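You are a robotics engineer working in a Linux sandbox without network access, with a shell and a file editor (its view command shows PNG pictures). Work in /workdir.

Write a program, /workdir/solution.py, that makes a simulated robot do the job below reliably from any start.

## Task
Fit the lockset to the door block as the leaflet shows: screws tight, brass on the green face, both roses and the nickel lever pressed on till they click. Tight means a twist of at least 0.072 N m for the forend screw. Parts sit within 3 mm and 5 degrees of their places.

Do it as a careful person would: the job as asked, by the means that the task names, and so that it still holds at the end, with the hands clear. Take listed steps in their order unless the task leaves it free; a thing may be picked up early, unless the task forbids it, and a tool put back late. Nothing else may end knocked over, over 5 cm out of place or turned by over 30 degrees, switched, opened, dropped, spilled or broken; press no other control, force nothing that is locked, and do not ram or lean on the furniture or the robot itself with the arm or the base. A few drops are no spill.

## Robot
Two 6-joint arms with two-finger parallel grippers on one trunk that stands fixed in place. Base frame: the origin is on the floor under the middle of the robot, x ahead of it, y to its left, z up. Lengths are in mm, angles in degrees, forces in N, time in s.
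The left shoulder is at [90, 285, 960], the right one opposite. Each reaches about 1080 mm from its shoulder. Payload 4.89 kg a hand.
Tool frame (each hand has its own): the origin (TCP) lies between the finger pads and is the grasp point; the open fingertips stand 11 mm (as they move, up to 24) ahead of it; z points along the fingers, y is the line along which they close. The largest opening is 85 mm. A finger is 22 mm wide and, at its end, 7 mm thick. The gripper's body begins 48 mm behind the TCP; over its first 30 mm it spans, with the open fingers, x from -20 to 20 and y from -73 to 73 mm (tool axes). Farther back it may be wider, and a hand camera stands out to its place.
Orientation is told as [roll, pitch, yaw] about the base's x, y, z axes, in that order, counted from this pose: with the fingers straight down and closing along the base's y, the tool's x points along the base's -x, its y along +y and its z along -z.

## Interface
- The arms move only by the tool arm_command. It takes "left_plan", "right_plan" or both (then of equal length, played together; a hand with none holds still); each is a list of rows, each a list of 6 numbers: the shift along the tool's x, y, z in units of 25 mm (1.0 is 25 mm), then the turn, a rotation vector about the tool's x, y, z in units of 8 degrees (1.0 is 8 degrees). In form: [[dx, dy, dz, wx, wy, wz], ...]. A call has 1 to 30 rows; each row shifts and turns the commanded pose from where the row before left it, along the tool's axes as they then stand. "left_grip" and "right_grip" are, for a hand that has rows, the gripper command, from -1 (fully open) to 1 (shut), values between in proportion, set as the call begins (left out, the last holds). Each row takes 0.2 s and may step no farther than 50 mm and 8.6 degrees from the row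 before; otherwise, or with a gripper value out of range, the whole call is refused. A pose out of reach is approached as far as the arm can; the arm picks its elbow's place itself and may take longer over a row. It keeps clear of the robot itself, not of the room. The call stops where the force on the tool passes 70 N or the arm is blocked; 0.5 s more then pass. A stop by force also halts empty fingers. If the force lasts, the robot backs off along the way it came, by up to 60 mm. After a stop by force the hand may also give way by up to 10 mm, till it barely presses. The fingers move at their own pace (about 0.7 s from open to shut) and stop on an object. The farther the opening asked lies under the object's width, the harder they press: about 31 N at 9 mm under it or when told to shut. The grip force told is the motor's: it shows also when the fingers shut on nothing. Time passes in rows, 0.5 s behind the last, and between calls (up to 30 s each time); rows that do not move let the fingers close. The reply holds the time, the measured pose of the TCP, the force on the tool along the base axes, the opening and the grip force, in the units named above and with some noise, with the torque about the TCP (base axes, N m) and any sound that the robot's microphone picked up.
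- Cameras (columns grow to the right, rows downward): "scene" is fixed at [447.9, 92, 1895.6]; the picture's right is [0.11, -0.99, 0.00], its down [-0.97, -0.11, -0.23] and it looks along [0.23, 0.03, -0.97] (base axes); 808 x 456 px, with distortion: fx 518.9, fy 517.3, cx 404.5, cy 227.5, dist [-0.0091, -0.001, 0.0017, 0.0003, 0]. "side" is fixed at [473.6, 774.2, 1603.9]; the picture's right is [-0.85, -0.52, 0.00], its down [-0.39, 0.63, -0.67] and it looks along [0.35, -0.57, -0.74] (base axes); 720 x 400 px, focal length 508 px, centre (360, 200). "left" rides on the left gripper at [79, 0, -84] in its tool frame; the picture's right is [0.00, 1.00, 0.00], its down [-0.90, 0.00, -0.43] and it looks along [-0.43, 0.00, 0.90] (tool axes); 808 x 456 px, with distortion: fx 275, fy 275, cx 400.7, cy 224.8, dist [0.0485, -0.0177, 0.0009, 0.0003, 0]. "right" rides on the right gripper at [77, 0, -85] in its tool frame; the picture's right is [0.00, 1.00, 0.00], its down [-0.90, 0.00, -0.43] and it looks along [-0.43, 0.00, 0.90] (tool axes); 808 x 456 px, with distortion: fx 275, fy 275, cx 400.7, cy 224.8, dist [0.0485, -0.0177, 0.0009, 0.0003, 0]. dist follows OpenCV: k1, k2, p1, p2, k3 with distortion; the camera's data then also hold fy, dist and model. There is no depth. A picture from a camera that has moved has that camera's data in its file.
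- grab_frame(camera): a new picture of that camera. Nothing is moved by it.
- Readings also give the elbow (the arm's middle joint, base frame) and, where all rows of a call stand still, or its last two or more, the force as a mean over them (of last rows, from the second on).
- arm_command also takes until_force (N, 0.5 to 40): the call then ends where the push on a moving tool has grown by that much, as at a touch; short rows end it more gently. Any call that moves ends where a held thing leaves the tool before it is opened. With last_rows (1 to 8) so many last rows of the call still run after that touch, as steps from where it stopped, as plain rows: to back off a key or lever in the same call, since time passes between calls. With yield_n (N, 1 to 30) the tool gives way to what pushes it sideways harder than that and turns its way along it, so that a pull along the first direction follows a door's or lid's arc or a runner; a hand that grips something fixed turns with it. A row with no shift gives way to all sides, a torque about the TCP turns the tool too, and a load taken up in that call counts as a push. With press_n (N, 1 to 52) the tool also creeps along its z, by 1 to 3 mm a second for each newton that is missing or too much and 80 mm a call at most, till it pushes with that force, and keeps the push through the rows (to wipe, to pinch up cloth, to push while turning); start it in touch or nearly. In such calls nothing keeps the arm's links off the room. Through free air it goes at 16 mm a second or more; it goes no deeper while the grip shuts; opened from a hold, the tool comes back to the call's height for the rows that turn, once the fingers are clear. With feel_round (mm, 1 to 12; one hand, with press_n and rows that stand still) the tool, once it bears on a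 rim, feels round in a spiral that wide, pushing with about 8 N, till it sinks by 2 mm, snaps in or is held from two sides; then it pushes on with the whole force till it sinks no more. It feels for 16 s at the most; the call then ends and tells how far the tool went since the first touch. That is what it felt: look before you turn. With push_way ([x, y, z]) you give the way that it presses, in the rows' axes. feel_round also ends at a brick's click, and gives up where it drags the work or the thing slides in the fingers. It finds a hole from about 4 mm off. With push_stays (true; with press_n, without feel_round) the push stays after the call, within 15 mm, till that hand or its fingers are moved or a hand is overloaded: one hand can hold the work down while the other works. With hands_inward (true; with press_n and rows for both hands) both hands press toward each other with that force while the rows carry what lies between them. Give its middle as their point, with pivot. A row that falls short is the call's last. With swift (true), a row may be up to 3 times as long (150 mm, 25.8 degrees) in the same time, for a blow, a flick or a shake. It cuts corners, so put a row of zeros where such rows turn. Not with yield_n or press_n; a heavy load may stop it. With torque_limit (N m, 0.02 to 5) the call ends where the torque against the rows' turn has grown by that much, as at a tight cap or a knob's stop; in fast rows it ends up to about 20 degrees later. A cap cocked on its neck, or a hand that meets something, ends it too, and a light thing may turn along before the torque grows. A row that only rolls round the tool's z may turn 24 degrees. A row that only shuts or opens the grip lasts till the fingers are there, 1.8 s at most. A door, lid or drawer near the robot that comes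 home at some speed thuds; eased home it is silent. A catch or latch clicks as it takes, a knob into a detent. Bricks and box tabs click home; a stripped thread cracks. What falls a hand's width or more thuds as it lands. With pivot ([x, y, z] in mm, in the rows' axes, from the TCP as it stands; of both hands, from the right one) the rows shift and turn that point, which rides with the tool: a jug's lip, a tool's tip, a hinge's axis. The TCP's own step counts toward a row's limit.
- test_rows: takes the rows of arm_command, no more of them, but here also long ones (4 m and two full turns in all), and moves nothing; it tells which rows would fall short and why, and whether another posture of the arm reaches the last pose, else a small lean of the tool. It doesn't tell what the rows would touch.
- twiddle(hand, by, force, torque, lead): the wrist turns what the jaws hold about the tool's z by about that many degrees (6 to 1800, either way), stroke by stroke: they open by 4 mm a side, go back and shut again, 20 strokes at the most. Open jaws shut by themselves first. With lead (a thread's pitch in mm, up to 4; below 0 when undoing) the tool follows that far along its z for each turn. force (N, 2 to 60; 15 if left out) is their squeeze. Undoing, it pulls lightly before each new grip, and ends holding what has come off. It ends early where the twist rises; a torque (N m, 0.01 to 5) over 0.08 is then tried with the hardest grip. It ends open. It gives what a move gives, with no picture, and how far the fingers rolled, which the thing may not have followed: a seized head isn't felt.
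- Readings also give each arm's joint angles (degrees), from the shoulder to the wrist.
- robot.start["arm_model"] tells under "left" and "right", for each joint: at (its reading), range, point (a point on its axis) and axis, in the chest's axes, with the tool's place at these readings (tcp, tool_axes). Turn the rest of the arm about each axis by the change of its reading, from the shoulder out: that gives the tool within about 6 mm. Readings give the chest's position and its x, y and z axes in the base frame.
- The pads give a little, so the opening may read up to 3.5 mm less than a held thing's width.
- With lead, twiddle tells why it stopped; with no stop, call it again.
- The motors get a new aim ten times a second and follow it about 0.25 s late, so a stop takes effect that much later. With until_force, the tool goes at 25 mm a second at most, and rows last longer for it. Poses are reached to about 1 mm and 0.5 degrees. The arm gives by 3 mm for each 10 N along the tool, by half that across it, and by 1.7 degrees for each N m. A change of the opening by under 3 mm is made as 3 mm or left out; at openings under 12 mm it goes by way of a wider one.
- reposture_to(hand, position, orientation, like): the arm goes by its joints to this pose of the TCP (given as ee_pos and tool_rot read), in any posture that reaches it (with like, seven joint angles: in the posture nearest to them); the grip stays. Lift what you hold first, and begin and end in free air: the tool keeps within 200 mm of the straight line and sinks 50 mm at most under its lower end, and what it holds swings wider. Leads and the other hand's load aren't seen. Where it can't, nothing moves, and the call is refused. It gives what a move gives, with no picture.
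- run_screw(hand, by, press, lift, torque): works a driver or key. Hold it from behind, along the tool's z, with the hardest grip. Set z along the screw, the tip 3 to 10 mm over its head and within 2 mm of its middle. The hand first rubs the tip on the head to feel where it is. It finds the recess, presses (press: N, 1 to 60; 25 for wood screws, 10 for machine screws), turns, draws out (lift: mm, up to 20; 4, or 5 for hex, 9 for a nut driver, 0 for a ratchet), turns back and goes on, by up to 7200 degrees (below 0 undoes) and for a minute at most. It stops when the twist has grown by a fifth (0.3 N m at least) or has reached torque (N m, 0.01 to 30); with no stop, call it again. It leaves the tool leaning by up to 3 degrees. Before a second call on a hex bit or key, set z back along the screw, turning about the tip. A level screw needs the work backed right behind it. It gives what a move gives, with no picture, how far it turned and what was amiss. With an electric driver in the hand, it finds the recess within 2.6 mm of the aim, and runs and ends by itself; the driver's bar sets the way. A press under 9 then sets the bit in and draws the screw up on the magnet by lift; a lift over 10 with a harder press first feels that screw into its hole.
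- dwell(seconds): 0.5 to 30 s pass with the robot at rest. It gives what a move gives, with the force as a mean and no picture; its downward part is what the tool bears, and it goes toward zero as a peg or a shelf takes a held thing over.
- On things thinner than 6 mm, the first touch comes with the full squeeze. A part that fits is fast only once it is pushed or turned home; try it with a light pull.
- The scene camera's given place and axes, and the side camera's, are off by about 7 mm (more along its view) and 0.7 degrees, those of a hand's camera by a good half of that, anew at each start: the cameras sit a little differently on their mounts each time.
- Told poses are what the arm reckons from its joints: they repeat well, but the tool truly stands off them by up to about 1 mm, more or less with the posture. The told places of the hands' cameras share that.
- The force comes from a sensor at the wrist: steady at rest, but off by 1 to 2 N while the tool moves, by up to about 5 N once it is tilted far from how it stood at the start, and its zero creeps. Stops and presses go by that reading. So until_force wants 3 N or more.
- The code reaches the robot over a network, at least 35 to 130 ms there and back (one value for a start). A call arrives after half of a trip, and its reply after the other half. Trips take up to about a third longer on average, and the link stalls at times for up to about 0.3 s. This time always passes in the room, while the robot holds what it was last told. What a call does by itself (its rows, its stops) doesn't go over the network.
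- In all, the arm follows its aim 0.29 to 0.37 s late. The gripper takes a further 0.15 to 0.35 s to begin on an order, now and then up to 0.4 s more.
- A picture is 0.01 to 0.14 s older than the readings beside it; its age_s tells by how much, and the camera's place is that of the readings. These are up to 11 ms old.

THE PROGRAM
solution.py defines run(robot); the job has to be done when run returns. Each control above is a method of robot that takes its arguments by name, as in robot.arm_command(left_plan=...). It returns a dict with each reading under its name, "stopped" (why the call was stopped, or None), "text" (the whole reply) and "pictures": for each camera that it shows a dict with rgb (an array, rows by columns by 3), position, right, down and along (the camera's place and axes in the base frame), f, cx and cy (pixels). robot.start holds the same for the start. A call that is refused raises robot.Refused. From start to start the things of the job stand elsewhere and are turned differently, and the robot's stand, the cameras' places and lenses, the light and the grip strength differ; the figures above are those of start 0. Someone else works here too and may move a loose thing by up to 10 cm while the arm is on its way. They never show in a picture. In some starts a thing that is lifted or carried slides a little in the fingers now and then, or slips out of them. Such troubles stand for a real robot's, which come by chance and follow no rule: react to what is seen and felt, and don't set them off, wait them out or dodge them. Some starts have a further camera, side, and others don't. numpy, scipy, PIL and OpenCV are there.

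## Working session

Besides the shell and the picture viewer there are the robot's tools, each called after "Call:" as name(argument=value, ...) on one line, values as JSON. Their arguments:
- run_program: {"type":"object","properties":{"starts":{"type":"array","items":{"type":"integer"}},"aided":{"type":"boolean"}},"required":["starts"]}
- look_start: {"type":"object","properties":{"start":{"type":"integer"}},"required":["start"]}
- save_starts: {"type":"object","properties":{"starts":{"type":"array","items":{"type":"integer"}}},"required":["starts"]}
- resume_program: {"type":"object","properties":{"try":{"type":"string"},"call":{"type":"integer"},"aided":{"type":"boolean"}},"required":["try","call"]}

Start 0 reads:
time: 0.0
left_ee_pos: [509.9, 382.9, 1170.2]
left_tool_rot: [0.0, 0.0, 0.0]
left_contact_force: [0.0, 0.0, 0.0]
left_ft_torque: [0.0, 0.0, 0.0]
left_opening: 85.3
left_grip_force: 0.0
left_joint angles: [-12.6, -8.0, 0.0, 93.4, 85.4, 90.0, -12.6]
left_elbow: [4.0, 400.0, 1381.1]
right_ee_pos: [539.0, -152.7, 1082.9]
right_tool_rot: [0.0, -0.1, 0.0]
right_contact_force: [0.0, 0.0, 0.0]
right_ft_torque: [0.0, 0.0, 0.0]
right_opening: 85.3
right_grip_force: 0.1
right_joint angles: [15.0, 5.9, 0.0, 92.6, 98.6, 90.0, 15.0]
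right_elbow: [100.0, -402.1, 1383.0]
chest position: [0.0, -0.0, 960.0]
chest axes: [[1.0, 0.0, 0.0], [0.0, 1.0, 0.0], [0.0, 0.0, 1.0]]
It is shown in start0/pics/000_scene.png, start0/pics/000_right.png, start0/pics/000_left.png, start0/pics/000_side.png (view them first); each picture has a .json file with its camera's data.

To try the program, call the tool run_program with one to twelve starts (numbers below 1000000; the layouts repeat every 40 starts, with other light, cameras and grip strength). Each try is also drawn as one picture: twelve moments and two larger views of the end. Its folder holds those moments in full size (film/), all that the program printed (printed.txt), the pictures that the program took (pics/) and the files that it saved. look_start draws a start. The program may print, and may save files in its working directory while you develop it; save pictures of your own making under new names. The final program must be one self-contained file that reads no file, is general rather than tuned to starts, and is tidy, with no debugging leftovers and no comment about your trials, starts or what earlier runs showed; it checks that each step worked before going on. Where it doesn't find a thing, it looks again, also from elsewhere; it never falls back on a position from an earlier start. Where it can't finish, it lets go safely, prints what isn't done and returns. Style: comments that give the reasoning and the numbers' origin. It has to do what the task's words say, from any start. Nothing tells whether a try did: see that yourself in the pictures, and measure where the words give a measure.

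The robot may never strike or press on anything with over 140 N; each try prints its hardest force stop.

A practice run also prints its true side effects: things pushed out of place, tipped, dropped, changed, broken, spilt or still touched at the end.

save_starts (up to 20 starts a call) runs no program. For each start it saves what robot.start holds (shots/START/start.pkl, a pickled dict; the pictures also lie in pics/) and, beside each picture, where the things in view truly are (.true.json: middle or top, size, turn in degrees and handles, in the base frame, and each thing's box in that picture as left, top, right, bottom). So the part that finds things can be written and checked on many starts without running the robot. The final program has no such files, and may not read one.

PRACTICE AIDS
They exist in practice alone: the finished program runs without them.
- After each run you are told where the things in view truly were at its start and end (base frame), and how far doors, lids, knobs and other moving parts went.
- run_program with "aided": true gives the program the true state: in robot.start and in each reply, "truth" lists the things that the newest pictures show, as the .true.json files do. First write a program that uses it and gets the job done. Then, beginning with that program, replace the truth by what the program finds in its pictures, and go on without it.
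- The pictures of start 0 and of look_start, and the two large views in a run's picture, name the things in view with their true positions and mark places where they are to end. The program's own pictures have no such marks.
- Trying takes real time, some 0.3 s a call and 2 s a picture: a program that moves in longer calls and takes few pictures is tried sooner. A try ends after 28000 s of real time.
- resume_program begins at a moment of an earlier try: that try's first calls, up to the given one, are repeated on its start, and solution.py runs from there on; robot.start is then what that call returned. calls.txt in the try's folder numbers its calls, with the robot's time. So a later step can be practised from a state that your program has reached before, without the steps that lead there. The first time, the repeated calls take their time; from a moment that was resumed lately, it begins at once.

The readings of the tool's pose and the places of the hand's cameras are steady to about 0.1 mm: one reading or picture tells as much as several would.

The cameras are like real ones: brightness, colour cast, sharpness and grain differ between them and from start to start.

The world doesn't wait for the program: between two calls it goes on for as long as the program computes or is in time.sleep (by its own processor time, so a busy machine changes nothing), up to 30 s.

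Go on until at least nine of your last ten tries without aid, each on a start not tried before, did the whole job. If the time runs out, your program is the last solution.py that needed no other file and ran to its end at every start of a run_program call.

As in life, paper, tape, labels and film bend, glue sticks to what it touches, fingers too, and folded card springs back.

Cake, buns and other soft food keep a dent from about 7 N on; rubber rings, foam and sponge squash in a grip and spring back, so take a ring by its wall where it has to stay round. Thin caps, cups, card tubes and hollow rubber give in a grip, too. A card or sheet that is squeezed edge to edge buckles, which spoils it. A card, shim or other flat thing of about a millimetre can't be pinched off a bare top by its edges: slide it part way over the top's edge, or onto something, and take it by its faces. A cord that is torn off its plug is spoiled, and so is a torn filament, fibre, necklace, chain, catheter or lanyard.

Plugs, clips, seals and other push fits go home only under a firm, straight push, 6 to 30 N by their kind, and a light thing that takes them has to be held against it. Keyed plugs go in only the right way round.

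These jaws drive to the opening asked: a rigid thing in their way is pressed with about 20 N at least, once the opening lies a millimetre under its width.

```bash
cd /workdir; ls -laR . | head -100; nproc; free -g
```

```text
.:
total 16
drwxr-xr-x  4 agent agent 4096 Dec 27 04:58 .
drwxr-xr-x 22 root  root  4096 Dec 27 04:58 ..
drwxr-xr-x  2 agent agent 4096 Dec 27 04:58 pics
drwxr-xr-x  3 agent agent 4096 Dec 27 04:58 start0

./pics:
total 8
drwxr-xr-x 2 agent agent 4096 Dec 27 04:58 .
drwxr-xr-x 4 agent agent 4096 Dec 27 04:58 ..

./start0:
total 12
drwxr-xr-x 3 agent agent 4096 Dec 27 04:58 .
drwxr-xr-x 4 agent agent 4096 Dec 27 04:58 ..
drwxr-xr-x 2 agent agent 4096 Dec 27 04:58 pics

./start0/pics:
total 1908
drwxr-xr-x 2 agent agent   4096 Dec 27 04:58 .
drwxr-xr-x 3 agent agent   4096 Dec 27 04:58 ..
-rw-r--r-- 1 agent agent    271 Jan  1  1970 000_left.json
-rw-r--r-- 1 agent agent 462504 Jan  1  1970 000_left.png
-rw-r--r-- 1 agent agent    272 Jan  1  1970 000_right.json
-rw-r--r-- 1 agent agent 452146 Jan  1  1970 000_right.png
-rw-r--r-- 1 agent agent    272 Jan  1  1970 000_scene.json
-rw-r--r-- 1 agent agent 506133 Jan  1  1970 000_scene.png
-rw-r--r-- 1 agent agent    195 Jan  1  1970 000_side.json
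-rw-r--r-- 1 agent agent 502126 Jan  1  1970 000_side.png
2
               total        used        free      shared  buff/cache   available
Mem:               3           0           3           0           0           3
Swap:              0           0           0
```

View /workdir/start0/pics/000_scene.png

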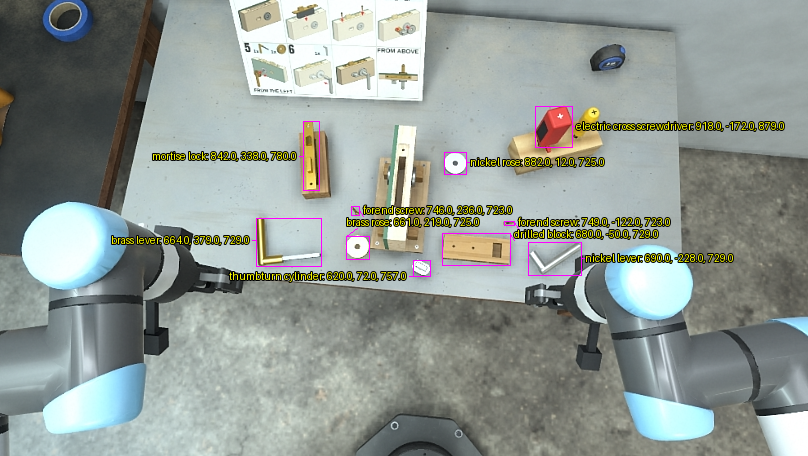

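View /workdir/start0/pics/000_right.png

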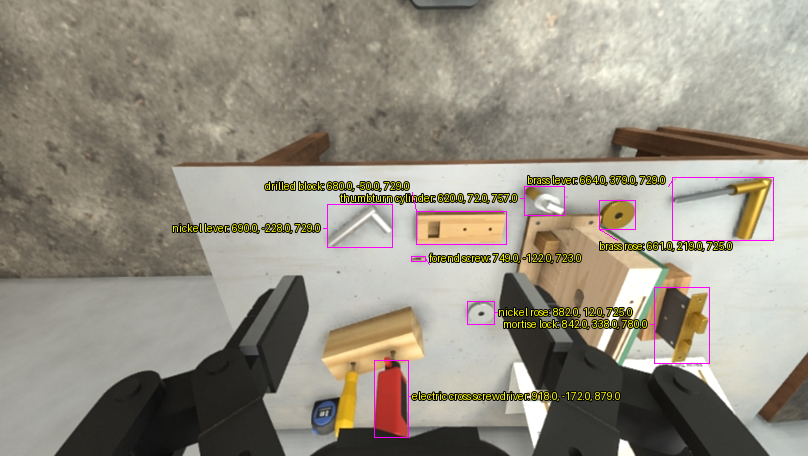

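View /workdir/start0/pics/000_left.png

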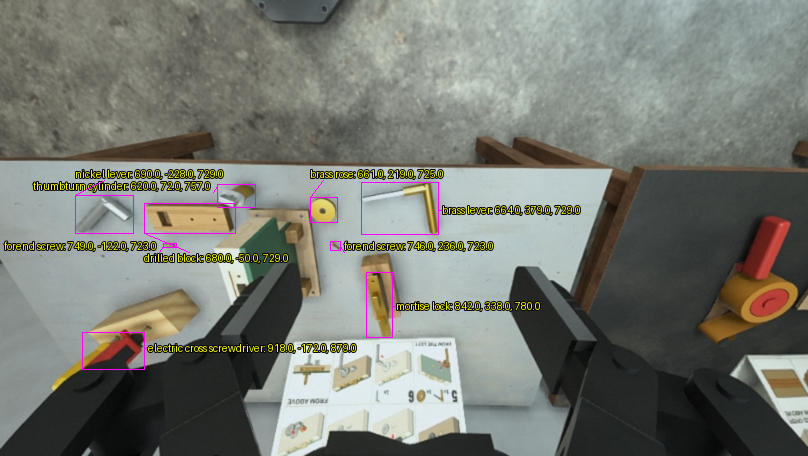

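View /workdir/start0/pics/000_side.png

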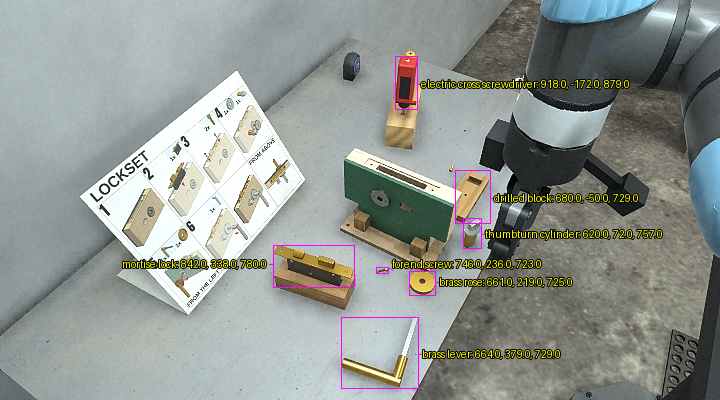

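Call:
save_starts(starts=[0,1,2,3,4,5,6,7,8,9,10,11,12,13,14,15,16,17,18,19])

```text
shots/0: start.pkl, pics/000_scene.true.json, pics/000_right.true.json, pics/000_left.true.json, pics/000_side.true.json
shots/1: start.pkl, pics/000_scene.true.json, pics/000_right.true.json, pics/000_left.true.json, pics/000_side.true.json
shots/2: start.pkl, pics/000_scene.true.json, pics/000_right.true.json, pics/000_left.true.json, pics/000_side.true.json
shots/3: start.pkl, pics/000_scene.true.json, pics/000_right.true.json, pics/000_left.true.json, pics/000_side.true.json
shots/4: start.pkl, pics/000_scene.true.json, pics/000_right.true.json, pics/000_left.true.json, pics/000_side.true.json
shots/5: start.pkl, pics/000_scene.true.json, pics/000_right.true.json, pics/000_left.true.json, pics/000_side.true.json
shots/6: start.pkl, pics/000_scene.true.json, pics/000_right.true.json, pics/000_left.true.json, pics/000_side.true.json
shots/7: start.pkl, pics/000_scene.true.json, pics/000_right.true.json, pics/000_left.true.json, pics/000_side.true.json
shots/8: start.pkl, pics/000_scene.true.json, pics/000_right.true.json, pics/000_left.true.json, pics/000_side.true.json
shots/9: start.pkl, pics/000_scene.true.json, pics/000_right.true.json, pics/000_left.true.json, pics/000_side.true.json
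shots/10: start.pkl, pics/000_scene.true.json, pics/000_right.true.json, pics/000_left.true.json, pics/000_side.true.json
shots/11: start.pkl, pics/000_scene.true.json, pics/000_right.true.json, pics/000_left.true.json, pics/000_side.true.json
shots/12: start.pkl, pics/000_scene.true.json, pics/000_right.true.json, pics/000_left.true.json, pics/000_side.true.json
shots/13: start.pkl, pics/000_scene.true.json, pics/000_right.true.json, pics/000_left.true.json, pics/000_side.true.json
shots/14: start.pkl, pics/000_scene.true.json, pics/000_right.true.json, pics/000_left.true.json, pics/000_side.true.json
shots/15: start.pkl, pics/000_scene.true.json, pics/000_right.true.json, pics/000_left.true.json, pics/000_side.true.json
shots/16: start.pkl, pics/000_scene.true.json, pics/000_right.true.json, pics/000_left.true.json, pics/000_side.true.json
shots/17: start.pkl, pics/000_scene.true.json, pics/000_right.true.json, pics/000_left.true.json, pics/000_side.true.json
shots/18: start.pkl, pics/000_scene.true.json, pics/000_right.true.json, pics/000_left.true.json, pics/000_side.true.json
shots/19: start.pkl, pics/000_scene.true.json, pics/000_right.true.json, pics/000_left.true.json, pics/000_side.true.json
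```

```bash
cd /workdir; cat start0/pics/*.json; python3 -c "import cv2, scipy, numpy, sys; print(cv2.__version__, scipy.__version__, numpy.__version__, sys.version)"; pip list 2>/dev/null
```

```text
{"position": [431.8, 383.2, 1254.0], "right": [-0.0011, 1.0, -0.0002], "down": [0.9024, 0.001, 0.4309], "along": [0.4309, 0.0002, -0.9024], "f": 275.0, "cx": 400.7, "cy": 224.8, "fy": 275.0, "dist": [0.0485, -0.0177, 0.0009, 0.0003, 0], "model": "radial", "age_s": 0.041}{"position": [462.2, -153.3, 1168.3], "right": [-0.0011, 1.0, 0.0007], "down": [0.9012, 0.0007, 0.4333], "along": [0.4333, 0.0011, -0.9012], "f": 275.0, "cx": 400.7, "cy": 224.8, "fy": 275.0, "dist": [0.0485, -0.0177, 0.0009, 0.0003, 0], "model": "radial", "age_s": 0.019}{"position": [447.9, 92.0, 1895.6], "right": [0.1082, -0.9941, 0.0], "down": [-0.967, -0.1053, -0.2319], "along": [0.2306, 0.0251, -0.9727], "f": 518.9, "cx": 404.5, "cy": 227.5, "fy": 517.3, "dist": [-0.0091, -0.001, 0.0017, 0.0003, 0], "model": "radial", "age_s": 0.032}{"position": [473.6, 774.2, 1603.9], "right": [-0.8517, -0.524, 0.0], "down": [-0.3881, 0.6309, -0.6719], "along": [0.352, -0.5723, -0.7407], "f": 507.9, "cx": 360.0, "cy": 200.0, "age_s": 0.016}4.12.0 1.16.1 2.3.5 3.13.15 (main, Aug  5 2026, 12:25:43) [GCC 15.3.0]
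```

Call:
save_starts(starts=[20,21,22,23,24,25,26,27,28,29,30,31,32,33,34,35,36,37,38,39])

```text
shots/20: start.pkl, pics/000_scene.true.json, pics/000_right.true.json, pics/000_left.true.json, pics/000_side.true.json
shots/21: start.pkl, pics/000_scene.true.json, pics/000_right.true.json, pics/000_left.true.json, pics/000_side.true.json
shots/22: start.pkl, pics/000_scene.true.json, pics/000_right.true.json, pics/000_left.true.json, pics/000_side.true.json
shots/23: start.pkl, pics/000_scene.true.json, pics/000_right.true.json, pics/000_left.true.json, pics/000_side.true.json
shots/24: start.pkl, pics/000_scene.true.json, pics/000_right.true.json, pics/000_left.true.json, pics/000_side.true.json
shots/25: start.pkl, pics/000_scene.true.json, pics/000_right.true.json, pics/000_left.true.json, pics/000_side.true.json
shots/26: start.pkl, pics/000_scene.true.json, pics/000_right.true.json, pics/000_left.true.json, pics/000_side.true.json
shots/27: start.pkl, pics/000_scene.true.json, pics/000_right.true.json, pics/000_left.true.json, pics/000_side.true.json
shots/28: start.pkl, pics/000_scene.true.json, pics/000_right.true.json, pics/000_left.true.json, pics/000_side.true.json
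shots/29: start.pkl, pics/000_scene.true.json, pics/000_right.true.json, pics/000_left.true.json, pics/000_side.true.json
shots/30: start.pkl, pics/000_scene.true.json, pics/000_right.true.json, pics/000_left.true.json, pics/000_side.true.json
shots/31: start.pkl, pics/000_scene.true.json, pics/000_right.true.json, pics/000_left.true.json, pics/000_side.true.json
shots/32: start.pkl, pics/000_scene.true.json, pics/000_right.true.json, pics/000_left.true.json, pics/000_side.true.json
shots/33: start.pkl, pics/000_scene.true.json, pics/000_right.true.json, pics/000_left.true.json, pics/000_side.true.json
shots/34: start.pkl, pics/000_scene.true.json, pics/000_right.true.json, pics/000_left.true.json, pics/000_side.true.json
shots/35: start.pkl, pics/000_scene.true.json, pics/000_right.true.json, pics/000_left.true.json, pics/000_side.true.json
shots/36: start.pkl, pics/000_scene.true.json, pics/000_right.true.json, pics/000_left.true.json, pics/000_side.true.json
shots/37: start.pkl, pics/000_scene.true.json, pics/000_right.true.json, pics/000_left.true.json, pics/000_side.true.json
shots/38: start.pkl, pics/000_scene.true.json, pics/000_right.true.json, pics/000_left.true.json, pics/000_side.true.json
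shots/39: start.pkl, pics/000_scene.true.json, pics/000_right.true.json, pics/000_left.true.json, pics/000_side.true.json
```

```bash
cd /workdir; ls shots/0 shots/0/pics; cat shots/0/pics/000_scene.true.json; python3 -c "
import pickle
s=pickle.load(open('shots/0/start.pkl','rb'))
for k,v in s.items():
    if k=='pictures':
        for c,p in v.items(): print(c,{a:(b if a!='rgb' else b.shape) for a,b in p.items()})
    else: print(k,repr(v))
"
```

```text
shots/0:
pics
start.pkl

shots/0/pics:
000_left.json
000_left.png
000_left.true.json
000_right.json
000_right.png
000_right.true.json
000_scene.json
000_scene.png
000_scene.true.json
000_side.json
000_side.png
000_side.true.json
{"time_s": 0.0, "things": [{"name": "mortise lock", "centre": [842.0, 338.0, 780.0], "size": [22.0, 160.0, 97.0], "yaw": -79.0, "tilt": 0, "foot_top_z": [732.0, 829.0], "box": [303, 121, 319, 190]}, {"name": "brass lever", "centre": [664.0, 379.0, 729.0], "size": [110.0, 19.0, 142.0], "yaw": 12.0, "tilt": 90, "foot_top_z": [720.0, 739.0], "box": [256, 218, 321, 266]}, {"name": "thumbturn cylinder", "centre": [620.0, 72.0, 757.0], "size": [25.0, 38.0, 74.0], "yaw": 157.0, "tilt": 0, "foot_top_z": [720.0, 794.0], "box": [413, 260, 430, 276]}, {"name": "forend screw", "centre": [749.0, -122.0, 723.0], "size": [9.0, 9.0, 24.0], "yaw": -146.0, "tilt": 83, "foot_top_z": [716.0, 730.0], "box": [504, 221, 514, 225]}, {"name": "forend screw", "centre": [746.0, 236.0, 723.0], "size": [9.0, 9.0, 24.0], "yaw": 109.0, "tilt": 83, "foot_top_z": [716.0, 730.0], "box": [351, 206, 359, 215]}, {"name": "brass rose", "centre": [661.0, 219.0, 725.0], "size": [52.0, 52.0, 10.0], "yaw": -175.0, "tilt": 0, "foot_top_z": [720.0, 730.0], "box": [346, 236, 369, 259]}, {"name": "nickel rose", "centre": [882.0, 12.0, 725.0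], "size": [52.0, 52.0, 10.0], "yaw": 80.0, "tilt": 0, "foot_top_z": [720.0, 730.0], "box": [444, 152, 466, 174]}, {"name": "nickel lever", "centre": [690.0, -228.0, 729.0], "size": [110.0, 19.0, 56.0], "yaw": -52.0, "tilt": 90, "foot_top_z": [720.0, 739.0], "box": [528, 242, 581, 275]}, {"name": "drilled block", "centre": [680.0, -50.0, 729.0], "size": [150.0, 56.0, 18.0], "yaw": -90.0, "tilt": 0, "foot_top_z": [720.0, 738.0], "box": [442, 233, 510, 265]}, {"name": "electric cross screwdriver", "centre": [918.0, -172.0, 879.0], "size": [42.0, 42.0, 134.0], "yaw": -69.0, "tilt": 0, "foot_top_z": [812.0, 946.0], "box": [535, 106, 572, 147]}]}stopped None
text 'time: 0.0\nleft_ee_pos: [509.9, 382.9, 1170.2]\nleft_tool_rot: [0.0, 0.0, 0.0]\nleft_contact_force: [0.0, 0.0, 0.0]\nleft_ft_torque: [0.0, 0.0, 0.0]\nleft_opening: 85.3\nleft_grip_force: 0.0\nleft_joint angles: [-12.6, -8.0, 0.0, 93.4, 85.4, 90.0, -12.6]\nleft_elbow: [4.0, 400.0, 1381.1]\nright_ee_pos: [539.0, -152.7, 1082.9]\nright_tool_rot: [0.0, -0.1, 0.0]\nright_contact_force: [0.0, 0.0, 0.0]\nright_ft_torque: [0.0, 0.0, 0.0]\nright_opening: 85.3\nright_grip_force: 0.1\nright_joint angles: [15.0, 5.9, 0.0, 92.6, 98.6, 90.0, 15.0]\nright_elbow: [100.0, -402.1, 1383.0]\nchest position: [0.0, -0.0, 960.0]\nchest axes: [[1.0, 0.0, 0.0], [0.0, 1.0, 0.0], [0.0, 0.0, 1.0]]'
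time 0.0
left_ee_pos [509.9, 382.9, 1170.2]
left_tool_rot [0.0, 0.0, 0.0]
left_contact_force [0.0, 0.0, 0.0]
left_ft_torque [0.0, 0.0, 0.0]
left_opening 85.3
left_grip_force 0.0
left_joint angles [-12.6, -8.0, 0.0, 93.4, 85.4, 90.0, -12.6]
left_elbow [4.0, 400.0, 1381.1]
right_ee_pos [539.0, -152.7, 1082.9]
right_tool_rot [0.0, -0.1, 0.0]
right_contact_force [0.0, 0.0, 0.0]
right_ft_torque [0.0, 0.0, 0.0]
right_opening 85.3
right_grip_force 0.1
right_joint angles [15.0, 5.9, 0.0, 92.6, 98.6, 90.0, 15.0]
right_elbow [100.0, -402.1, 1383.0]
chest position [0.0, -0.0, 960.0]
chest axes [[1.0, 0.0, 0.0], [0.0, 1.0, 0.0], [0.0, 0.0, 1.0]]
scene {'position': array([ 447.9,   92. , 1895.6]), 'right': array([ 0.1082, -0.9941,  0.    ]), 'down': array([-0.967 , -0.1053, -0.2319]), 'along': array([ 0.2306,  0.0251, -0.9727]), 'f': 518.9, 'cx': 404.5, 'cy': 227.5, 'fy': 517.3, 'dist': array([-0.0091, -0.001 ,  0.0017,  0.0003,  0.    ]), 'model': 'radial', 'age_s': 0.032, 'rgb': (456, 808, 3)}
right {'position': array([ 462.2, -153.3, 1168.3]), 'right': array([-1.1e-03,  1.0e+00,  7.0e-04]), 'down': array([9.012e-01, 7.000e-04, 4.333e-01]), 'along': array([ 0.4333,  0.0011, -0.9012]), 'f': 275.0, 'cx': 400.7, 'cy': 224.8, 'fy': 275.0, 'dist': array([ 0.0485, -0.0177,  0.0009,  0.0003,  0.    ]), 'model': 'radial', 'age_s': 0.019, 'rgb': (456, 808, 3)}
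left {'position': array([ 431.8,  383.2, 1254. ]), 'right': array([-1.1e-03,  1.0e+00, -2.0e-04]), 'down': array([0.9024, 0.001 , 0.4309]), 'along': array([ 4.309e-01,  2.000e-04, -9.024e-01]), 'f': 275.0, 'cx': 400.7, 'cy': 224.8, 'fy': 275.0, 'dist': array([ 0.0485, -0.0177,  0.0009,  0.0003,  0.    ]), 'model': 'radial', 'age_s': 0.041, 'rgb': (456, 808, 3)}
side {'position': array([ 473.6,  774.2, 1603.9]), 'right': array([-0.8517, -0.524 ,  0.    ]), 'down': array([-0.3881,  0.6309, -0.6719]), 'along': array([ 0.352 , -0.5723, -0.7407]), 'f': 507.9, 'cx': 360.0, 'cy': 200.0, 'age_s': 0.016, 'rgb': (400, 720, 3)}
arm_model {'left': {'at': [-12.58, -8.04, 0.0, 93.44, 85.37, 89.98, -12.56], 'range': [[-170.0, 170.0], [-95.0, 112.0], [0.0, 0.0], [2.0, 164.0], [-66.0, 273.0], [-170.0, 170.0], [-175.0, 175.0]], 'point': [[60.0, 420.0, 0.0], [90.1, 285.3, 0.0], [90.1, 285.3, 0.0], [3.5, 400.2, 420.8], [384.9, 485.4, 452.3], [412.6, 361.4, 452.3], [510.1, 383.1, 352.2]], 'axis': [[0.0, 0.0, -1.0], [-0.2179, 0.976, 0.0], [0.0, 0.0, 0.0], [-0.2179, 0.976, 0.0], [0.2179, -0.976, 0.0], [0.976, 0.2179, -0.0006], [0.0005, 0.0005, 1.0]], 'slides': [False, False, False, False, False, False, False], 'tcp': [510.0, 383.1, 210.2], 'tool_axes': [[-1.0, -0.0004, 0.0005], [-0.0004, 1.0, -0.0005], [-0.0005, -0.0005, -1.0]]}, 'right': {'at': [15.02, 5.88, 0.0, 92.62, 98.63, 90.0, 14.98], 'range': [[-170.0, 170.0], [-95.0, 112.0], [0.0, 0.0], [2.0, 164.0], [-66.0, 273.0], [-170.0, 170.0], [-175.0, 175.0]], 'point': [[60.0, -420.0, 0.0], [24.2, -286.7, 0.0], [24.2, -286.7, 0.0], [100.2, -402.0, 422.8], [474.7, -301.5, 364.8], [441.8, -178.8, 364.8], [538.6, -152.9, 265.1]], 'axis': [[0.0, 0.0, 1.0], [-0.2591, 0.9658, 0.0], [0.0, 0.0, 0.0], [-0.2591, 0.9658, 0.0], [0.2591, -0.9658, 0.0], [-0.9658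, -0.2591, -0.0023], [0.0022, 0.0006, -1.0]], 'slides': [False, False, False, False, False, False, False], 'tcp': [538.9, -152.8, 123.0], 'tool_axes': [[-1.0, -0.0007, -0.0022], [-0.0007, 1.0, 0.0006], [0.0022, 0.0006, -1.0]]}}
```

```bash
cd /workdir; mkdir -p tmp; python3 -c "
import cv2, numpy as np, pickle
for g in range(4):
    ims=[]
    for i in range(g*10,g*10+10):
        s=pickle.load(open(f'shots/{i}/start.pkl','rb'))
        im=s['pictures']['scene']['rgb'][:,:,::-1].copy()
        cv2.putText(im,str(i)+' '+','.join(s['pictures'].keys()),(5,30),0,0.8,(0,0,255),2)
        ims.append(im)
    print([x.shape for x in ims])
    ims=[cv2.resize(x,(808,456)) for x in ims]
    M=np.vstack([np.hstack(ims[k*2:k*2+2]) for k in range(5)])
    cv2.imwrite(f'tmp/sheet{g}.jpg',M)
"
python3 -c "
import json,glob
for i in range(40):
    d={}
    for f in glob.glob(f'/workdir/shots/{i}/pics/*.true.json'):
        for t in json.load(open(f))['things']:
            d[(t['name'],tuple(t['centre']))]=t
    if i<6:
        print(i)
        for k in sorted(d): t=d[k]; print('   ',t['name'],t['centre'],t['size'],t['yaw'],t['tilt'],t['foot_top_z'])
"
```

```text
[(456, 808, 3), (456, 808, 3), (456, 808, 3), (456, 808, 3), (456, 808, 3), (456, 808, 3), (456, 808, 3), (456, 808, 3), (456, 808, 3), (456, 808, 3)]
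[(456, 808, 3), (456, 808, 3), (456, 808, 3), (456, 808, 3), (456, 808, 3), (456, 808, 3), (456, 808, 3), (456, 808, 3), (456, 808, 3), (456, 808, 3)]
[(456, 808, 3), (456, 808, 3), (456, 808, 3), (456, 808, 3), (456, 808, 3), (456, 808, 3), (456, 808, 3), (456, 808, 3), (456, 808, 3), (456, 808, 3)]
[(456, 808, 3), (456, 808, 3), (456, 808, 3), (456, 808, 3), (456, 808, 3), (456, 808, 3), (456, 808, 3), (456, 808, 3), (456, 808, 3), (456, 808, 3)]
0
    brass lever [664.0, 379.0, 729.0] [110.0, 19.0, 142.0] 12.0 90 [720.0, 739.0]
    brass rose [661.0, 219.0, 725.0] [52.0, 52.0, 10.0] -175.0 0 [720.0, 730.0]
    drilled block [680.0, -50.0, 729.0] [150.0, 56.0, 18.0] -90.0 0 [720.0, 738.0]
    electric cross screwdriver [918.0, -172.0, 879.0] [42.0, 42.0, 134.0] -69.0 0 [812.0, 946.0]
    forend screw [746.0, 236.0, 723.0] [9.0, 9.0, 24.0] 109.0 83 [716.0, 730.0]
    forend screw [749.0, -122.0, 723.0] [9.0, 9.0, 24.0] -146.0 83 [716.0, 730.0]
    mortise lock [842.0, 338.0, 780.0] [22.0, 160.0, 97.0] -79.0 0 [732.0, 829.0]
    nickel lever [690.0, -228.0, 729.0] [110.0, 19.0, 56.0] -52.0 90 [720.0, 739.0]
    nickel rose [882.0, 12.0, 725.0] [52.0, 52.0, 10.0] 80.0 0 [720.0, 730.0]
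    thumbturn cylinder [620.0, 72.0, 757.0] [25.0, 38.0, 74.0] 157.0 0 [720.0, 794.0]
1
    brass lever [650.0, 178.0, 729.0] [110.0, 19.0, 142.0] 5.0 90 [720.0, 739.0]
    brass rose [929.0, -69.0, 725.0] [52.0, 52.0, 10.0] 1.0 0 [720.0, 730.0]
    cross screwdriver [990.0, -419.0, 821.0] [32.0, 28.0, 190.0] -73.0 1 [726.0, 916.0]
    drilled block [680.0, -300.0, 729.0] [150.0, 56.0, 18.0] -90.0 0 [720.0, 738.0]
    electric cross screwdriver [964.0, -339.0, 879.0] [42.0, 42.0, 134.0] -73.0 0 [812.0, 946.0]Traceback (most recent call last):
  File "<string>", line 10, in <module>
    for k in sorted(d): t=d[k]; print('   ',t['name'],t['centre'],t['size'],t['yaw'],t['tilt'],t['foot_top_z'])
                                                                  ~^^^^^^^^
KeyError: 'size'
```

View /workdir/tmp/sheet0.jpg

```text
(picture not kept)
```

```bash
cd /workdir; cat > tmp/stats.py <<'E'
import json,glob,collections,pickle
A=collections.defaultdict(list)
for i in range(40):
    d={}
    for f in glob.glob(f'/workdir/shots/{i}/pics/*.true.json'):
        for t in json.load(open(f))['things']:
            d[(t['name'],tuple(t.get('centre',t.get('top',[]))))]=t
    for k,t in d.items(): A[k[0]].append((i,t))
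for n,l in A.items():
    print(n,len(l), {k:v for k,v in l[0][1].items() if k!='box'})
    print('   ',' '.join(f"{i}:({t['centre'][0]:.0f},{t['centre'][1]:.0f},{t['centre'][2]:.0f}|{t.get('yaw',0):.0f},{t.get('tilt',0)})" for i,t in l))
E
python3 tmp/stats.py
```

```text
mortise lock 40 {'name': 'mortise lock', 'centre': [842.0, 338.0, 780.0], 'size': [22.0, 160.0, 97.0], 'yaw': -79.0, 'tilt': 0, 'foot_top_z': [732.0, 829.0]}
    0:(842,338,780|-79,0) 1:(855,77,780|-82,0) 2:(861,215,780|-92,0) 3:(798,259,780|-79,0) 4:(866,225,780|-91,0) 5:(826,236,780|-95,0) 6:(868,177,780|-94,0) 7:(863,147,780|-97,0) 8:(917,208,780|-105,0) 9:(845,317,780|-58,0) 10:(802,241,780|-96,0) 11:(810,258,780|-65,0) 12:(802,162,780|-79,0) 13:(876,181,780|-91,0) 14:(858,157,780|-91,0) 15:(833,502,780|-88,0) 16:(838,132,780|-92,0) 17:(857,211,780|-99,0) 18:(931,270,780|-139,0) 19:(873,268,780|-110,0) 20:(855,284,780|-118,0) 21:(845,143,780|-70,0) 22:(872,173,780|-97,0) 23:(920,152,780|-83,0) 24:(760,266,780|-95,0) 25:(873,206,780|-90,0) 26:(857,69,780|-85,0) 27:(807,259,780|-116,0) 28:(824,440,780|-83,0) 29:(892,269,780|-99,0) 30:(863,357,780|-60,0) 31:(798,317,780|-77,0) 32:(789,466,780|-95,0) 33:(779,154,780|-102,0) 34:(988,148,780|-168,0) 35:(981,191,780|-136,0) 36:(852,155,780|-92,0) 37:(767,255,780|-106,0) 38:(841,322,780|-101,0) 39:(816,172,780|-127,0)
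brass lever 40 {'name': 'brass lever', 'centre': [664.0, 379.0, 729.0], 'size': [110.0, 19.0, 142.0], 'yaw': 12.0, 'tilt': 90, 'foot_top_z': [720.0, 739.0]}
    0:(664,379,729|12,90) 1:(650,178,729|5,90) 2:(705,365,729|0,90) 3:(632,318,729|-9,90) 4:(731,344,729|1,90) 5:(653,345,729|-2,90) 6:(718,323,729|8,90) 7:(668,289,729|11,90) 8:(726,224,729|-30,90) 9:(664,328,729|10,90) 10:(642,288,729|7,90) 11:(619,319,729|4,90) 12:(647,235,729|-3,90) 13:(710,263,729|-11,90) 14:(722,288,729|10,90) 15:(737,643,729|-18,90) 16:(754,249,729|-1,90) 17:(657,223,729|11,90) 18:(951,440,729|-35,90) 19:(651,320,729|0,90) 20:(659,252,729|-13,90) 21:(664,196,729|6,90) 22:(698,234,729|-17,90) 23:(753,251,729|-1,90) 24:(665,413,729|8,90) 25:(710,262,729|7,90) 26:(746,247,729|7,90) 27:(615,247,729|-5,90) 28:(644,534,729|-2,90) 29:(717,349,729|-5,90) 30:(651,424,729|2,90) 31:(627,387,729|-7,90) 32:(646,637,729|14,90) 33:(694,335,729|-21,90) 34:(858,255,729|-47,90) 35:(939,371,729|-44,90) 36:(644,231,729|2,90) 37:(606,429,729|-11,90) 38:(674,368,729|-14,90) 39:(634,217,729|-10,90)
thumbturn cylinder 40 {'name': 'thumbturn cylinder', 'centre': [620.0, 72.0, 757.0], 'size': [25.0, 38.0, 74.0], 'yaw': 157.0, 'tilt': 0, 'foot_top_z': [720.0, 794.0]}
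    0:(620,72,757|157,0) 1:(753,-203,757|-39,0) 2:(756,-111,757|-23,0) 3:(764,-264,757|-57,0) 4:(769,-13,757|-140,0) 5:(563,-198,757|-32,0) 6:(617,-44,757|-143,0) 7:(808,-204,757|-43,0) 8:(782,-110,757|-6,0) 9:(631,-20,757|82,0) 10:(573,-145,757|-143,0) 11:(634,-101,757|-103,0) 12:(559,-254,757|145,0) 13:(753,-255,757|-122,0) 14:(625,78,757|-40,0) 15:(937,413,757|-143,0) 16:(597,-180,757|-146,0) 17:(617,33,757|70,0) 18:(600,237,757|-106,0) 19:(611,79,757|179,0) 20:(795,-175,757|-151,0) 21:(612,-132,757|-49,0) 22:(641,118,757|100,0) 23:(810,-224,757|134,0) 24:(741,-138,757|23,0) 25:(622,40,757|111,0) 26:(608,81,757|86,0) 27:(700,-61,757|-125,0) 28:(703,-24,757|-54,0) 29:(695,132,757|-130,0) 30:(636,-200,757|-85,0) 31:(710,-2,757|108,0) 32:(887,246,757|172,0) 33:(593,-346,757|160,0) 34:(751,33,757|-27,0) 35:(446,-111,757|-53,0) 36:(623,-37,757|108,0) 37:(638,-317,757|-134,0) 38:(618,30,757|-90,0) 39:(857,-168,757|-171,0)
forend screw 80 {'name': 'forend screw', 'centre': [749.0, -122.0, 723.0], 'size': [9.0, 9.0, 24.0], 'yaw': -146.0, 'tilt': 83, 'foot_top_z': [716.0, 730.0]}
    0:(749,-122,723|-146,83) 0:(746,236,723|109,83) 1:(789,-388,723|-135,83) 1:(729,-18,723|-159,83) 2:(650,191,723|75,83) 2:(683,184,723|150,83) 3:(770,-77,723|-139,83) 3:(883,-86,723|-48,83) 4:(621,19,723|-110,83) 4:(678,180,723|-161,83) 5:(591,120,723|139,83) 5:(741,-100,723|-100,83) 6:(624,-131,723|171,83) 6:(592,-189,723|162,83) 7:(922,41,723|150,83) 7:(669,132,723|179,83) 8:(983,-86,723|-53,83) 8:(771,-282,723|-149,83) 9:(852,229,723|16,83) 9:(889,-99,723|-78,83) 10:(824,-162,723|-85,83) 10:(574,-315,723|173,83) 11:(594,-47,723|-86,83) 11:(573,184,723|18,83) 12:(797,-211,723|-109,83) 12:(800,-372,723|106,83) 13:(695,57,723|144,83) 13:(606,51,723|110,83) 14:(774,54,723|18,83) 14:(748,-128,723|-147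,83) 15:(625,185,723|-81,83) 15:(810,253,723|180,83) 16:(654,105,723|152,83) 16:(612,-43,723|-159,83) 17:(926,51,723|174,83) 17:(643,-274,723|-43,83) 18:(813,397,723|103,83) 18:(871,86,723|41,83) 19:(725,-59,723|165,83) 19:(804,-313,723|-85,83) 20:(801,183,723|99,83) 20:(621,-269,723|160,83) 21:(766,-496,723|-71,83) 21:(694,96,723|94,83) 22:(927,-8,723|-93,83) 22:(746,-78,723|178,83) 23:(995,-45,723|-39,83) 23:(699,80,723|-162,83) 24:(748,-191,723|-176,83) 24:(795,-73,723|-97,83) 25:(801,-222,723|-115,83) 25:(911,-17,723|-36,83) 26:(601,-267,723|-132,83) 26:(597,-86,723|-173,83) 27:(697,115,723|-18,83) 27:(735,-173,723|121,83) 28:(836,374,723|-95,83) 28:(890,257,723|9,83) 29:(983,42,723|148,83) 29:(716,205,723|84,83) 30:(857,8,723|-114,83) 30:(749,270,723|161,83) 31:(904,-5,723|-49,83) 31:(605,-311,723|-138,83) 32:(558,357,723|-120,83) 32:(750,32,723|-145,83) 33:(860,-50,723|180,83) 33:(741,-84,723|-80,83) 34:(812,-56,723|-99,83) 34:(773,-41,723|-43,83) 35:(697,25,723|21,83) 35:(864,5,723|148,83) 36:(790,-176,723|-40,83) 36:(626,90,723|-137,83) 37:(638,-182,723|-13,83) 37:(702,20,723|-159,83) 38:(619,144,723|-60,83) 38:(617,242,723|164,83) 39:(919,-57,723|-11,83) 39:(723,-247,723|131,83)
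brass rose 40 {'name': 'brass rose', 'centre': [661.0, 219.0, 725.0], 'size': [52.0, 52.0, 10.0], 'yaw': -175.0, 'tilt': 0, 'foot_top_z': [720.0, 730.0]}
    0:(661,219,725|-175,0) 1:(929,-69,725|1,0) 2:(930,421,725|-124,0) 3:(804,383,725|177,0) 4:(889,355,725|-175,0) 5:(729,151,725|-165,0) 6:(697,190,725|-75,0) 7:(857,389,725|-144,0) 8:(784,414,725|147,0) 9:(681,530,725|-155,0) 10:(822,382,725|-20,0) 11:(745,477,725|-77,0) 12:(830,298,725|73,0) 13:(691,119,725|-142,0) 14:(849,268,725|118,0) 15:(902,744,725|173,0) 16:(779,388,725|-122,0) 17:(855,442,725|-46,0) 18:(1078,511,725|54,0) 19:(869,503,725|102,0) 20:(914,479,725|-176,0) 21:(716,377,725|-8,0) 22:(670,422,725|-1,0) 23:(876,338,725|48,0) 24:(786,429,725|105,0) 25:(848,415,725|81,0) 26:(885,184,725|-170,0) 27:(679,497,725|-68,0) 28:(875,556,725|-5,0) 29:(981,162,725|-161,0) 30:(812,511,725|-48,0) 31:(792,495,725|91,0) 32:(827,672,725|-105,0) 33:(848,313,725|142,0) 34:(1107,273,725|78,0) 35:(1105,238,725|-124,0) 36:(766,254,725|79,0) 37:(755,485,725|-108,0) 38:(829,439,725|29,0) 39:(757,306,725|-166,0)
nickel rose 40 {'name': 'nickel rose', 'centre': [882.0, 12.0, 725.0], 'size': [52.0, 52.0, 10.0], 'yaw': 80.0, 'tilt': 0, 'foot_top_z': [720.0, 730.0]}
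    0:(882,12,725|80,0) 1:(589,-145,725|-114,0) 2:(617,23,725|-92,0) 3:(817,119,725|-117,0) 4:(601,-161,725|112,0) 5:(873,132,725|98,0) 6:(793,-148,725|167,0) 7:(605,-138,725|-179,0) 8:(637,-73,725|-145,0) 9:(864,-38,725|-107,0) 10:(781,-73,725|104,0) 11:(796,-67,725|-168,0) 12:(761,-87,725|-45,0) 13:(591,-102,725|-60,0) 14:(725,162,725|-165,0) 15:(668,66,725|-69,0) 16:(884,-157,725|96,0) 17:(786,-29,725|82,0) 18:(720,99,725|-178,0) 19:(821,-66,725|-163,0) 20:(631,53,725|-84,0) 21:(957,-110,725|30,0) 22:(594,-62,725|-144,0) 23:(820,-130,725|134,0) 24:(737,14,725|48,0) 25:(766,-45,725|-20,0) 26:(766,-223,725|-128,0) 27:(761,137,725|26,0) 28:(639,368,725|144,0) 29:(893,174,725|-167,0) 30:(606,59,725|-90,0) 31:(777,-87,725|156,0) 32:(892,374,725|-139,0) 33:(835,-134,725|64,0) 34:(645,-77,725|33,0) 35:(673,226,725|112,0) 36:(724,84,725|-9,0) 37:(609,252,725|-65,0) 38:(725,-232,725|-70,0) 39:(537,-259,725|104,0)
nickel lever 40 {'name': 'nickel lever', 'centre': [690.0, -228.0, 729.0], 'size': [110.0, 19.0, 56.0], 'yaw': -52.0, 'tilt': 90, 'foot_top_z': [720.0, 739.0]}
    0:(690,-228,729|-52,90) 1:(690,-525,729|-116,90) 2:(672,-291,729|-80,90) 3:(580,-350,729|-105,90) 4:(771,-196,729|-113,90) 5:(634,-309,729|-83,90) 6:(795,-359,729|-78,90) 7:(659,-354,729|-83,90) 8:(760,-370,729|-77,90) 9:(663,-315,729|-119,90) 10:(777,-308,729|-73,90) 11:(673,-329,729|-116,90) 12:(647,-372,729|-115,90) 13:(669,-405,729|-121,90) 14:(755,-414,729|-81,90) 15:(757,56,729|-94,90) 16:(697,-375,729|-116,90) 17:(746,-312,729|-99,90) 18:(504,25,729|-131,90) 19:(697,-272,729|-72,90) 20:(704,-301,729|-105,90) 21:(675,-360,729|-77,90) 22:(656,-323,729|-76,90) 23:(748,-400,729|-117,90) 24:(622,-209,729|-81,90) 25:(621,-275,729|-96,90) 26:(716,-411,729|-103,90) 27:(608,-368,729|-82,90) 28:(645,-159,729|-60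,90) 29:(841,-295,729|-127,90) 30:(741,-201,729|-59,90) 31:(683,-245,729|-91,90) 32:(770,-76,729|-109,90) 33:(691,-367,729|-75,90) 34:(457,-103,729|-98,90) 35:(578,-69,729|-138,90) 36:(657,-411,729|-71,90) 37:(726,-283,729|-112,90) 38:(643,-248,729|-92,90) 39:(656,-356,729|-125,90)
drilled block 20 {'name': 'drilled block', 'centre': [680.0, -50.0, 729.0], 'size': [150.0, 56.0, 18.0], 'yaw': -90.0, 'tilt': 0, 'foot_top_z': [720.0, 738.0]}
    0:(680,-50,729|-90,0) 1:(680,-300,729|-90,0) 3:(630,-150,729|-90,0) 5:(630,-150,729|-90,0) 8:(730,-150,729|-90,0) 9:(650,-107,729|-95,0) 11:(676,-94,729|-66,0) 14:(680,-200,729|-90,0) 16:(680,-200,729|-90,0) 19:(680,-100,729|-90,0) 20:(680,-100,729|-90,0) 22:(680,-150,729|-90,0) 24:(630,-50,729|-90,0) 27:(630,-150,729|-90,0) 29:(730,-100,729|-90,0) 31:(630,-50,729|-90,0) 33:(680,-150,729|-90,0) 36:(680,-200,729|-90,0) 37:(630,-50,729|-90,0) 39:(630,-200,729|-90,0)
electric cross screwdriver 18 {'name': 'electric cross screwdriver', 'centre': [918.0, -172.0, 879.0], 'size': [42.0, 42.0, 134.0], 'yaw': -69.0, 'tilt': 0, 'foot_top_z': [812.0, 946.0]}
    0:(918,-172,879|-69,0) 1:(964,-339,879|-73,0) 5:(870,-233,879|-111,0) 8:(863,-278,879|-94,0) 9:(904,-231,879|-95,0) 11:(816,-238,879|-69,0) 12:(946,-218,879|-90,0) 14:(865,-323,879|-77,0) 18:(680,-70,879|-133,0) 20:(923,-215,879|-90,0) 22:(936,-160,879|-57,0) 27:(802,-280,879|-123,0) 31:(914,-96,879|-70,0) 33:(831,-300,879|-70,0) 34:(750,-198,879|-147,0) 35:(784,-83,879|-162,0) 36:(884,-313,879|-116,0) 37:(880,-148,879|-90,0)
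way bar (green end pushed in: it drives in; red: o 12 {'name': 'way bar (green end pushed in: it drives in; red: o', 'centre': [959.0, -341.0, 828.0], 'moves': 'slides', 'axis': [-0.96, -0.3, -0.01], 'now': 5.0, 'shut_open': [-5.0, 5.0]}
    1:(959,-341,828|0,0) 8:(859,-278,828|0,0) 11:(811,-239,828|0,0) 14:(860,-324,828|0,0) 18:(677,-66,828|0,0) 20:(918,-215,828|0,0) 27:(798,-277,828|0,0) 31:(909,-98,828|0,0) 33:(827,-301,828|0,0) 34:(747,-194,828|0,0) 35:(783,-79,828|0,0) 37:(875,-148,828|0,0)
cross screwdriver 15 {'name': 'cross screwdriver', 'centre': [990.0, -419.0, 821.0], 'size': [32.0, 28.0, 190.0], 'yaw': -73.0, 'tilt': 1, 'foot_top_z': [726.0, 916.0]}
    1:(990,-419,821|-73,1) 5:(841,-312,821|-111,1) 8:(859,-362,821|-94,1) 9:(897,-314,821|-95,1) 11:(846,-316,821|-69,1) 12:(948,-301,821|-90,1) 14:(884,-405,821|-77,1) 18:(624,-132,821|-133,1) 20:(924,-299,821|-90,1) 27:(757,-350,821|-123,1) 31:(943,-174,821|-70,1) 33:(860,-378,821|-70,1) 34:(680,-245,821|-147,1) 35:(705,-110,821|-162,1) 37:(882,-232,821|-90,1)
electric cross screwdriver shaft 8 {'name': 'electric cross screwdriver shaft', 'centre': [964.0, -339.0, 775.0], 'moves': 'turns', 'axis': [-0.01, 0.0, 1.0], 'pivot': [965.0, -339.0, 726.0], 'now': -0.0, 'shut_open': [0.0, 360.0]}
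    1:(964,-339,775|0,0) 8:(864,-278,775|0,0) 11:(816,-237,775|0,0) 14:(865,-323,775|0,0) 18:(681,-70,775|0,0) 20:(924,-215,775|0,0) 27:(803,-280,775|0,0) 33:(832,-299,775|0,0)
slotted block 6 {'name': 'slotted block', 'centre': [826.0, 236.0, 742.0], 'size': [60.0, 150.0, 44.0], 'yaw': -95.0, 'tilt': 0, 'foot_top_z': [720.0, 764.0]}
    5:(826,236,742|-95,0) 24:(760,266,742|-95,0) 27:(807,259,742|-116,0) 37:(767,255,742|-106,0) 38:(841,322,742|-101,0) 39:(816,172,742|-127,0)
tool block 5 {'name': 'tool block', 'centre': [862.0, -321.0, 755.0], 'size': [190.0, 70.0, 70.0], 'yaw': -94.0, 'tilt': 0, 'foot_top_z': [720.0, 790.0]}
    8:(862,-321,755|-94,0) 11:(831,-277,755|-69,0) 18:(652,-101,755|-133,0) 20:(924,-258,755|-90,0) 27:(780,-316,755|-123,0)
```

View /workdir/tmp/sheet3.jpg

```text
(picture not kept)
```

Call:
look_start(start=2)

```text
time: 0.0
left_ee_pos: [478.2, 292.5, 1159.5]
left_tool_rot: [0.0, 0.0, 0.0]
left_contact_force: [0.0, 0.0, 0.0]
left_ft_torque: [0.0, 0.0, 0.0]
left_opening: 85.3
left_grip_force: 0.1
left_joint angles: [-0.9, -10.2, 0.0, 96.8, 86.6, 90.0, -0.9]
left_elbow: [-15.0, 412.1, 1377.9]
right_ee_pos: [461.2, -112.3, 1178.4]
right_tool_rot: [-0.1, 0.1, -0.1]
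right_contact_force: [0.0, 0.0, 0.0]
right_ft_torque: [0.0, 0.0, 0.0]
right_opening: 85.3
right_grip_force: 0.1
right_joint angles: [22.2, -0.3, 0.0, 85.1, 84.6, 90.1, 22.2]
right_elbow: [55.0, -413.9, 1384.9]
chest position: [-0.2, -0.2, 960.0]
chest axes: [[1.0, 0.0, 0.0], [0.0, 1.0, 0.0], [0.0, 0.0, 1.0]]
pictures: runs/003_start2/pics/000_scene.png, runs/003_start2/pics/000_right.png, runs/003_start2/pics/000_left.png, runs/003_start2/pics/000_side.png
```

```bash
cd /workdir; mkdir -p dev; cat > dev/base0.py <<'E'
import math, numpy as np, cv2, pickle
from scipy.spatial.transform import Rotation as Rot
R0=np.diag([-1.,1,-1])
def rpy2R(r): return Rot.from_euler('xyz',r,degrees=True).as_matrix()@R0
def R2rpy(R): return Rot.from_matrix(R@R0).as_euler('xyz',degrees=True)
def rot(ax,deg): 
    ax=np.array(ax,float); return Rot.from_rotvec(ax/np.linalg.norm(ax)*math.radians(deg)).as_matrix()
def unit(v): v=np.array(v,float); return v/np.linalg.norm(v)
CAMP=np.array([78,0,-84.5]); 
CAMR=np.array([[0,1,0],[-0.902,0,-0.432],[-0.432,0,0.902]]).T
class Bot:
    def __init__(s,robot):
        s.r=robot; s.last=robot.start; s.n=0
    def pose(s,h): return np.array(s.last[h+'_ee_pos'],float), rpy2R(s.last[h+'_tool_rot'])
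    def rows(s,p0,Ra,p1,Rb,step=45,ang=8):
        rv=Rot.from_matrix(Ra.T@Rb).as_rotvec()
        n=max(1,math.ceil(np.linalg.norm(p1-p0)/step),math.ceil(math.degrees(np.linalg.norm(rv))/ang))
        out=[];R=Ra
        for i in range(n):
            out.append(list(R.T@(p1-p0)/n/25)+list(np.degrees(rv)/n/8))
            R=R@Rot.from_rotvec(rv/n).as_matrix()
        return [[float(x) for x in r] for r in out]
    def go(s,h,p,R=None,grip=None,step=45,ang=8,**kw):
        p0,Ra=s.pose(h)
        if R is None: R=Ra
        rows=s.rows(p0,Ra,np.array(p,float),R,step,ang)
        for i in range(0,len(rows),30):
            a={h+'_plan':rows[i:i+30]}
            if grip is not None: a[h+'_grip']=grip
            s.last=s.r.arm_command(**a,**kw)
            if s.last['stopped']: break
        p2,R2=s.pose(h)
        print('go',h,np.round(p,1),'err',np.round(p2-p,1),np.round(np.degrees(Rot.from_matrix(R2@R.T).as_rotvec()),1),'F',s.last[h+'_contact_force'],'open',s.last[h+'_opening'],'J',s.last[h+'_joint angles'],s.last['stopped'],'t',s.last['time'])
        return s.last
    def shot(s,cam,name=None):
        r=s.r.grab_frame(camera=cam)
        pic=r['pictures'][cam]
        if name: pickle.dump(r,open(name+'.pkl','wb'))
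        return pic
    def look(s,h,target,dist,along,right,name=None):
        along=unit(along); right=np.array(right,float); right=unit(right-along*(right@along)); down=np.cross(along,right)
        C=np.array([right,down,along]).T
        R=C@CAMR.T
        p=np.array(target,float)-along*dist-R@CAMP
        s.go(h,p,R)
        return s.shot(h,name)
E
cat > dev/e1.py <<'E'
def run(robot):
    b=Bot(robot)
    print([a for a in dir(robot) if not a.startswith('_')])
    # leaflet
    b.look('left',[1080,290,870],330,[0.75,0,-0.66],[0,1,0])
    print(b.last['text']); print(b.last.keys())
    b.look('left',[1080,380,900],220,[0.75,0,-0.66],[0,1,0])
    b.look('left',[1080,210,900],220,[0.75,0,-0.66],[0,1,0])
    b.shot('scene')
E
cat dev/base0.py dev/e1.py > solution.py
python3 - <<'E'
import pickle,numpy as np
s=pickle.load(open('/workdir/shots/0/start.pkl','rb'))
def ray(p,u,v):
    d=p['along']+p['right']*(u-p['cx'])/p['f']+p['down']*(v-p['cy'])/p['f']; return p['position'],d/np.linalg.norm(d)
def atz(p,u,v,z):
    o,d=ray(p,u,v); return o+d*(z-o[2])/d[2]
sc=s['pictures']['scene'];sd=s['pictures']['side']
print(atz(sc,251,96,720),atz(sc,422,99,720),atz(sd,189,315,720),atz(sd,305,174,720))
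print(atz(sc,405,126,880),atz(sc,400,237,880))
for z in (900,950,1000): print(atz(sd,52,200,z),atz(sd,240,72,z))
E
```

```text
[1018.5720406   536.88071433  720.        ] [1056.35354484  114.6703837   720.        ] [1018.96433422  523.70222639  720.        ] [1054.39102117   88.59312553  720.        ]
[907.71579044 140.99758041 880.        ] [668.24431781 125.05114482 880.        ]
[1298.93791705  532.30941608  900.        ] [1275.64700089   25.79531468  900.        ]
[1240.31183969  549.4915857   950.        ] [1218.67534292   78.95660786  950.        ]
[1181.68576233  566.67375532 1000.        ] [1161.70368495  132.11790103 1000.        ]
```

```bash
cd /workdir; cat > dev/e1.py <<'E'
def run(robot):
    b=Bot(robot)
    print([a for a in dir(robot) if not a.startswith('_')])
    al=[0.8,0.07,-0.6]
    b.look('left',[1110,325,850],300,al,[0,1,0])
    print(b.last['text']); print(b.last.keys())
    b.look('left',[1140,440,900],170,al,[0,1,0])
    b.look('left',[1155,220,900],170,al,[0,1,0])
    b.look('left',[1095,220,800],170,[0.7,0.07,-0.7],[0,1,0])
    b.look('left',[1080,440,800],170,[0.7,0.07,-0.7],[0,1,0])
    b.shot('scene')
E
cat dev/base0.py dev/e1.py > solution.py
```

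```text
(no output)
```

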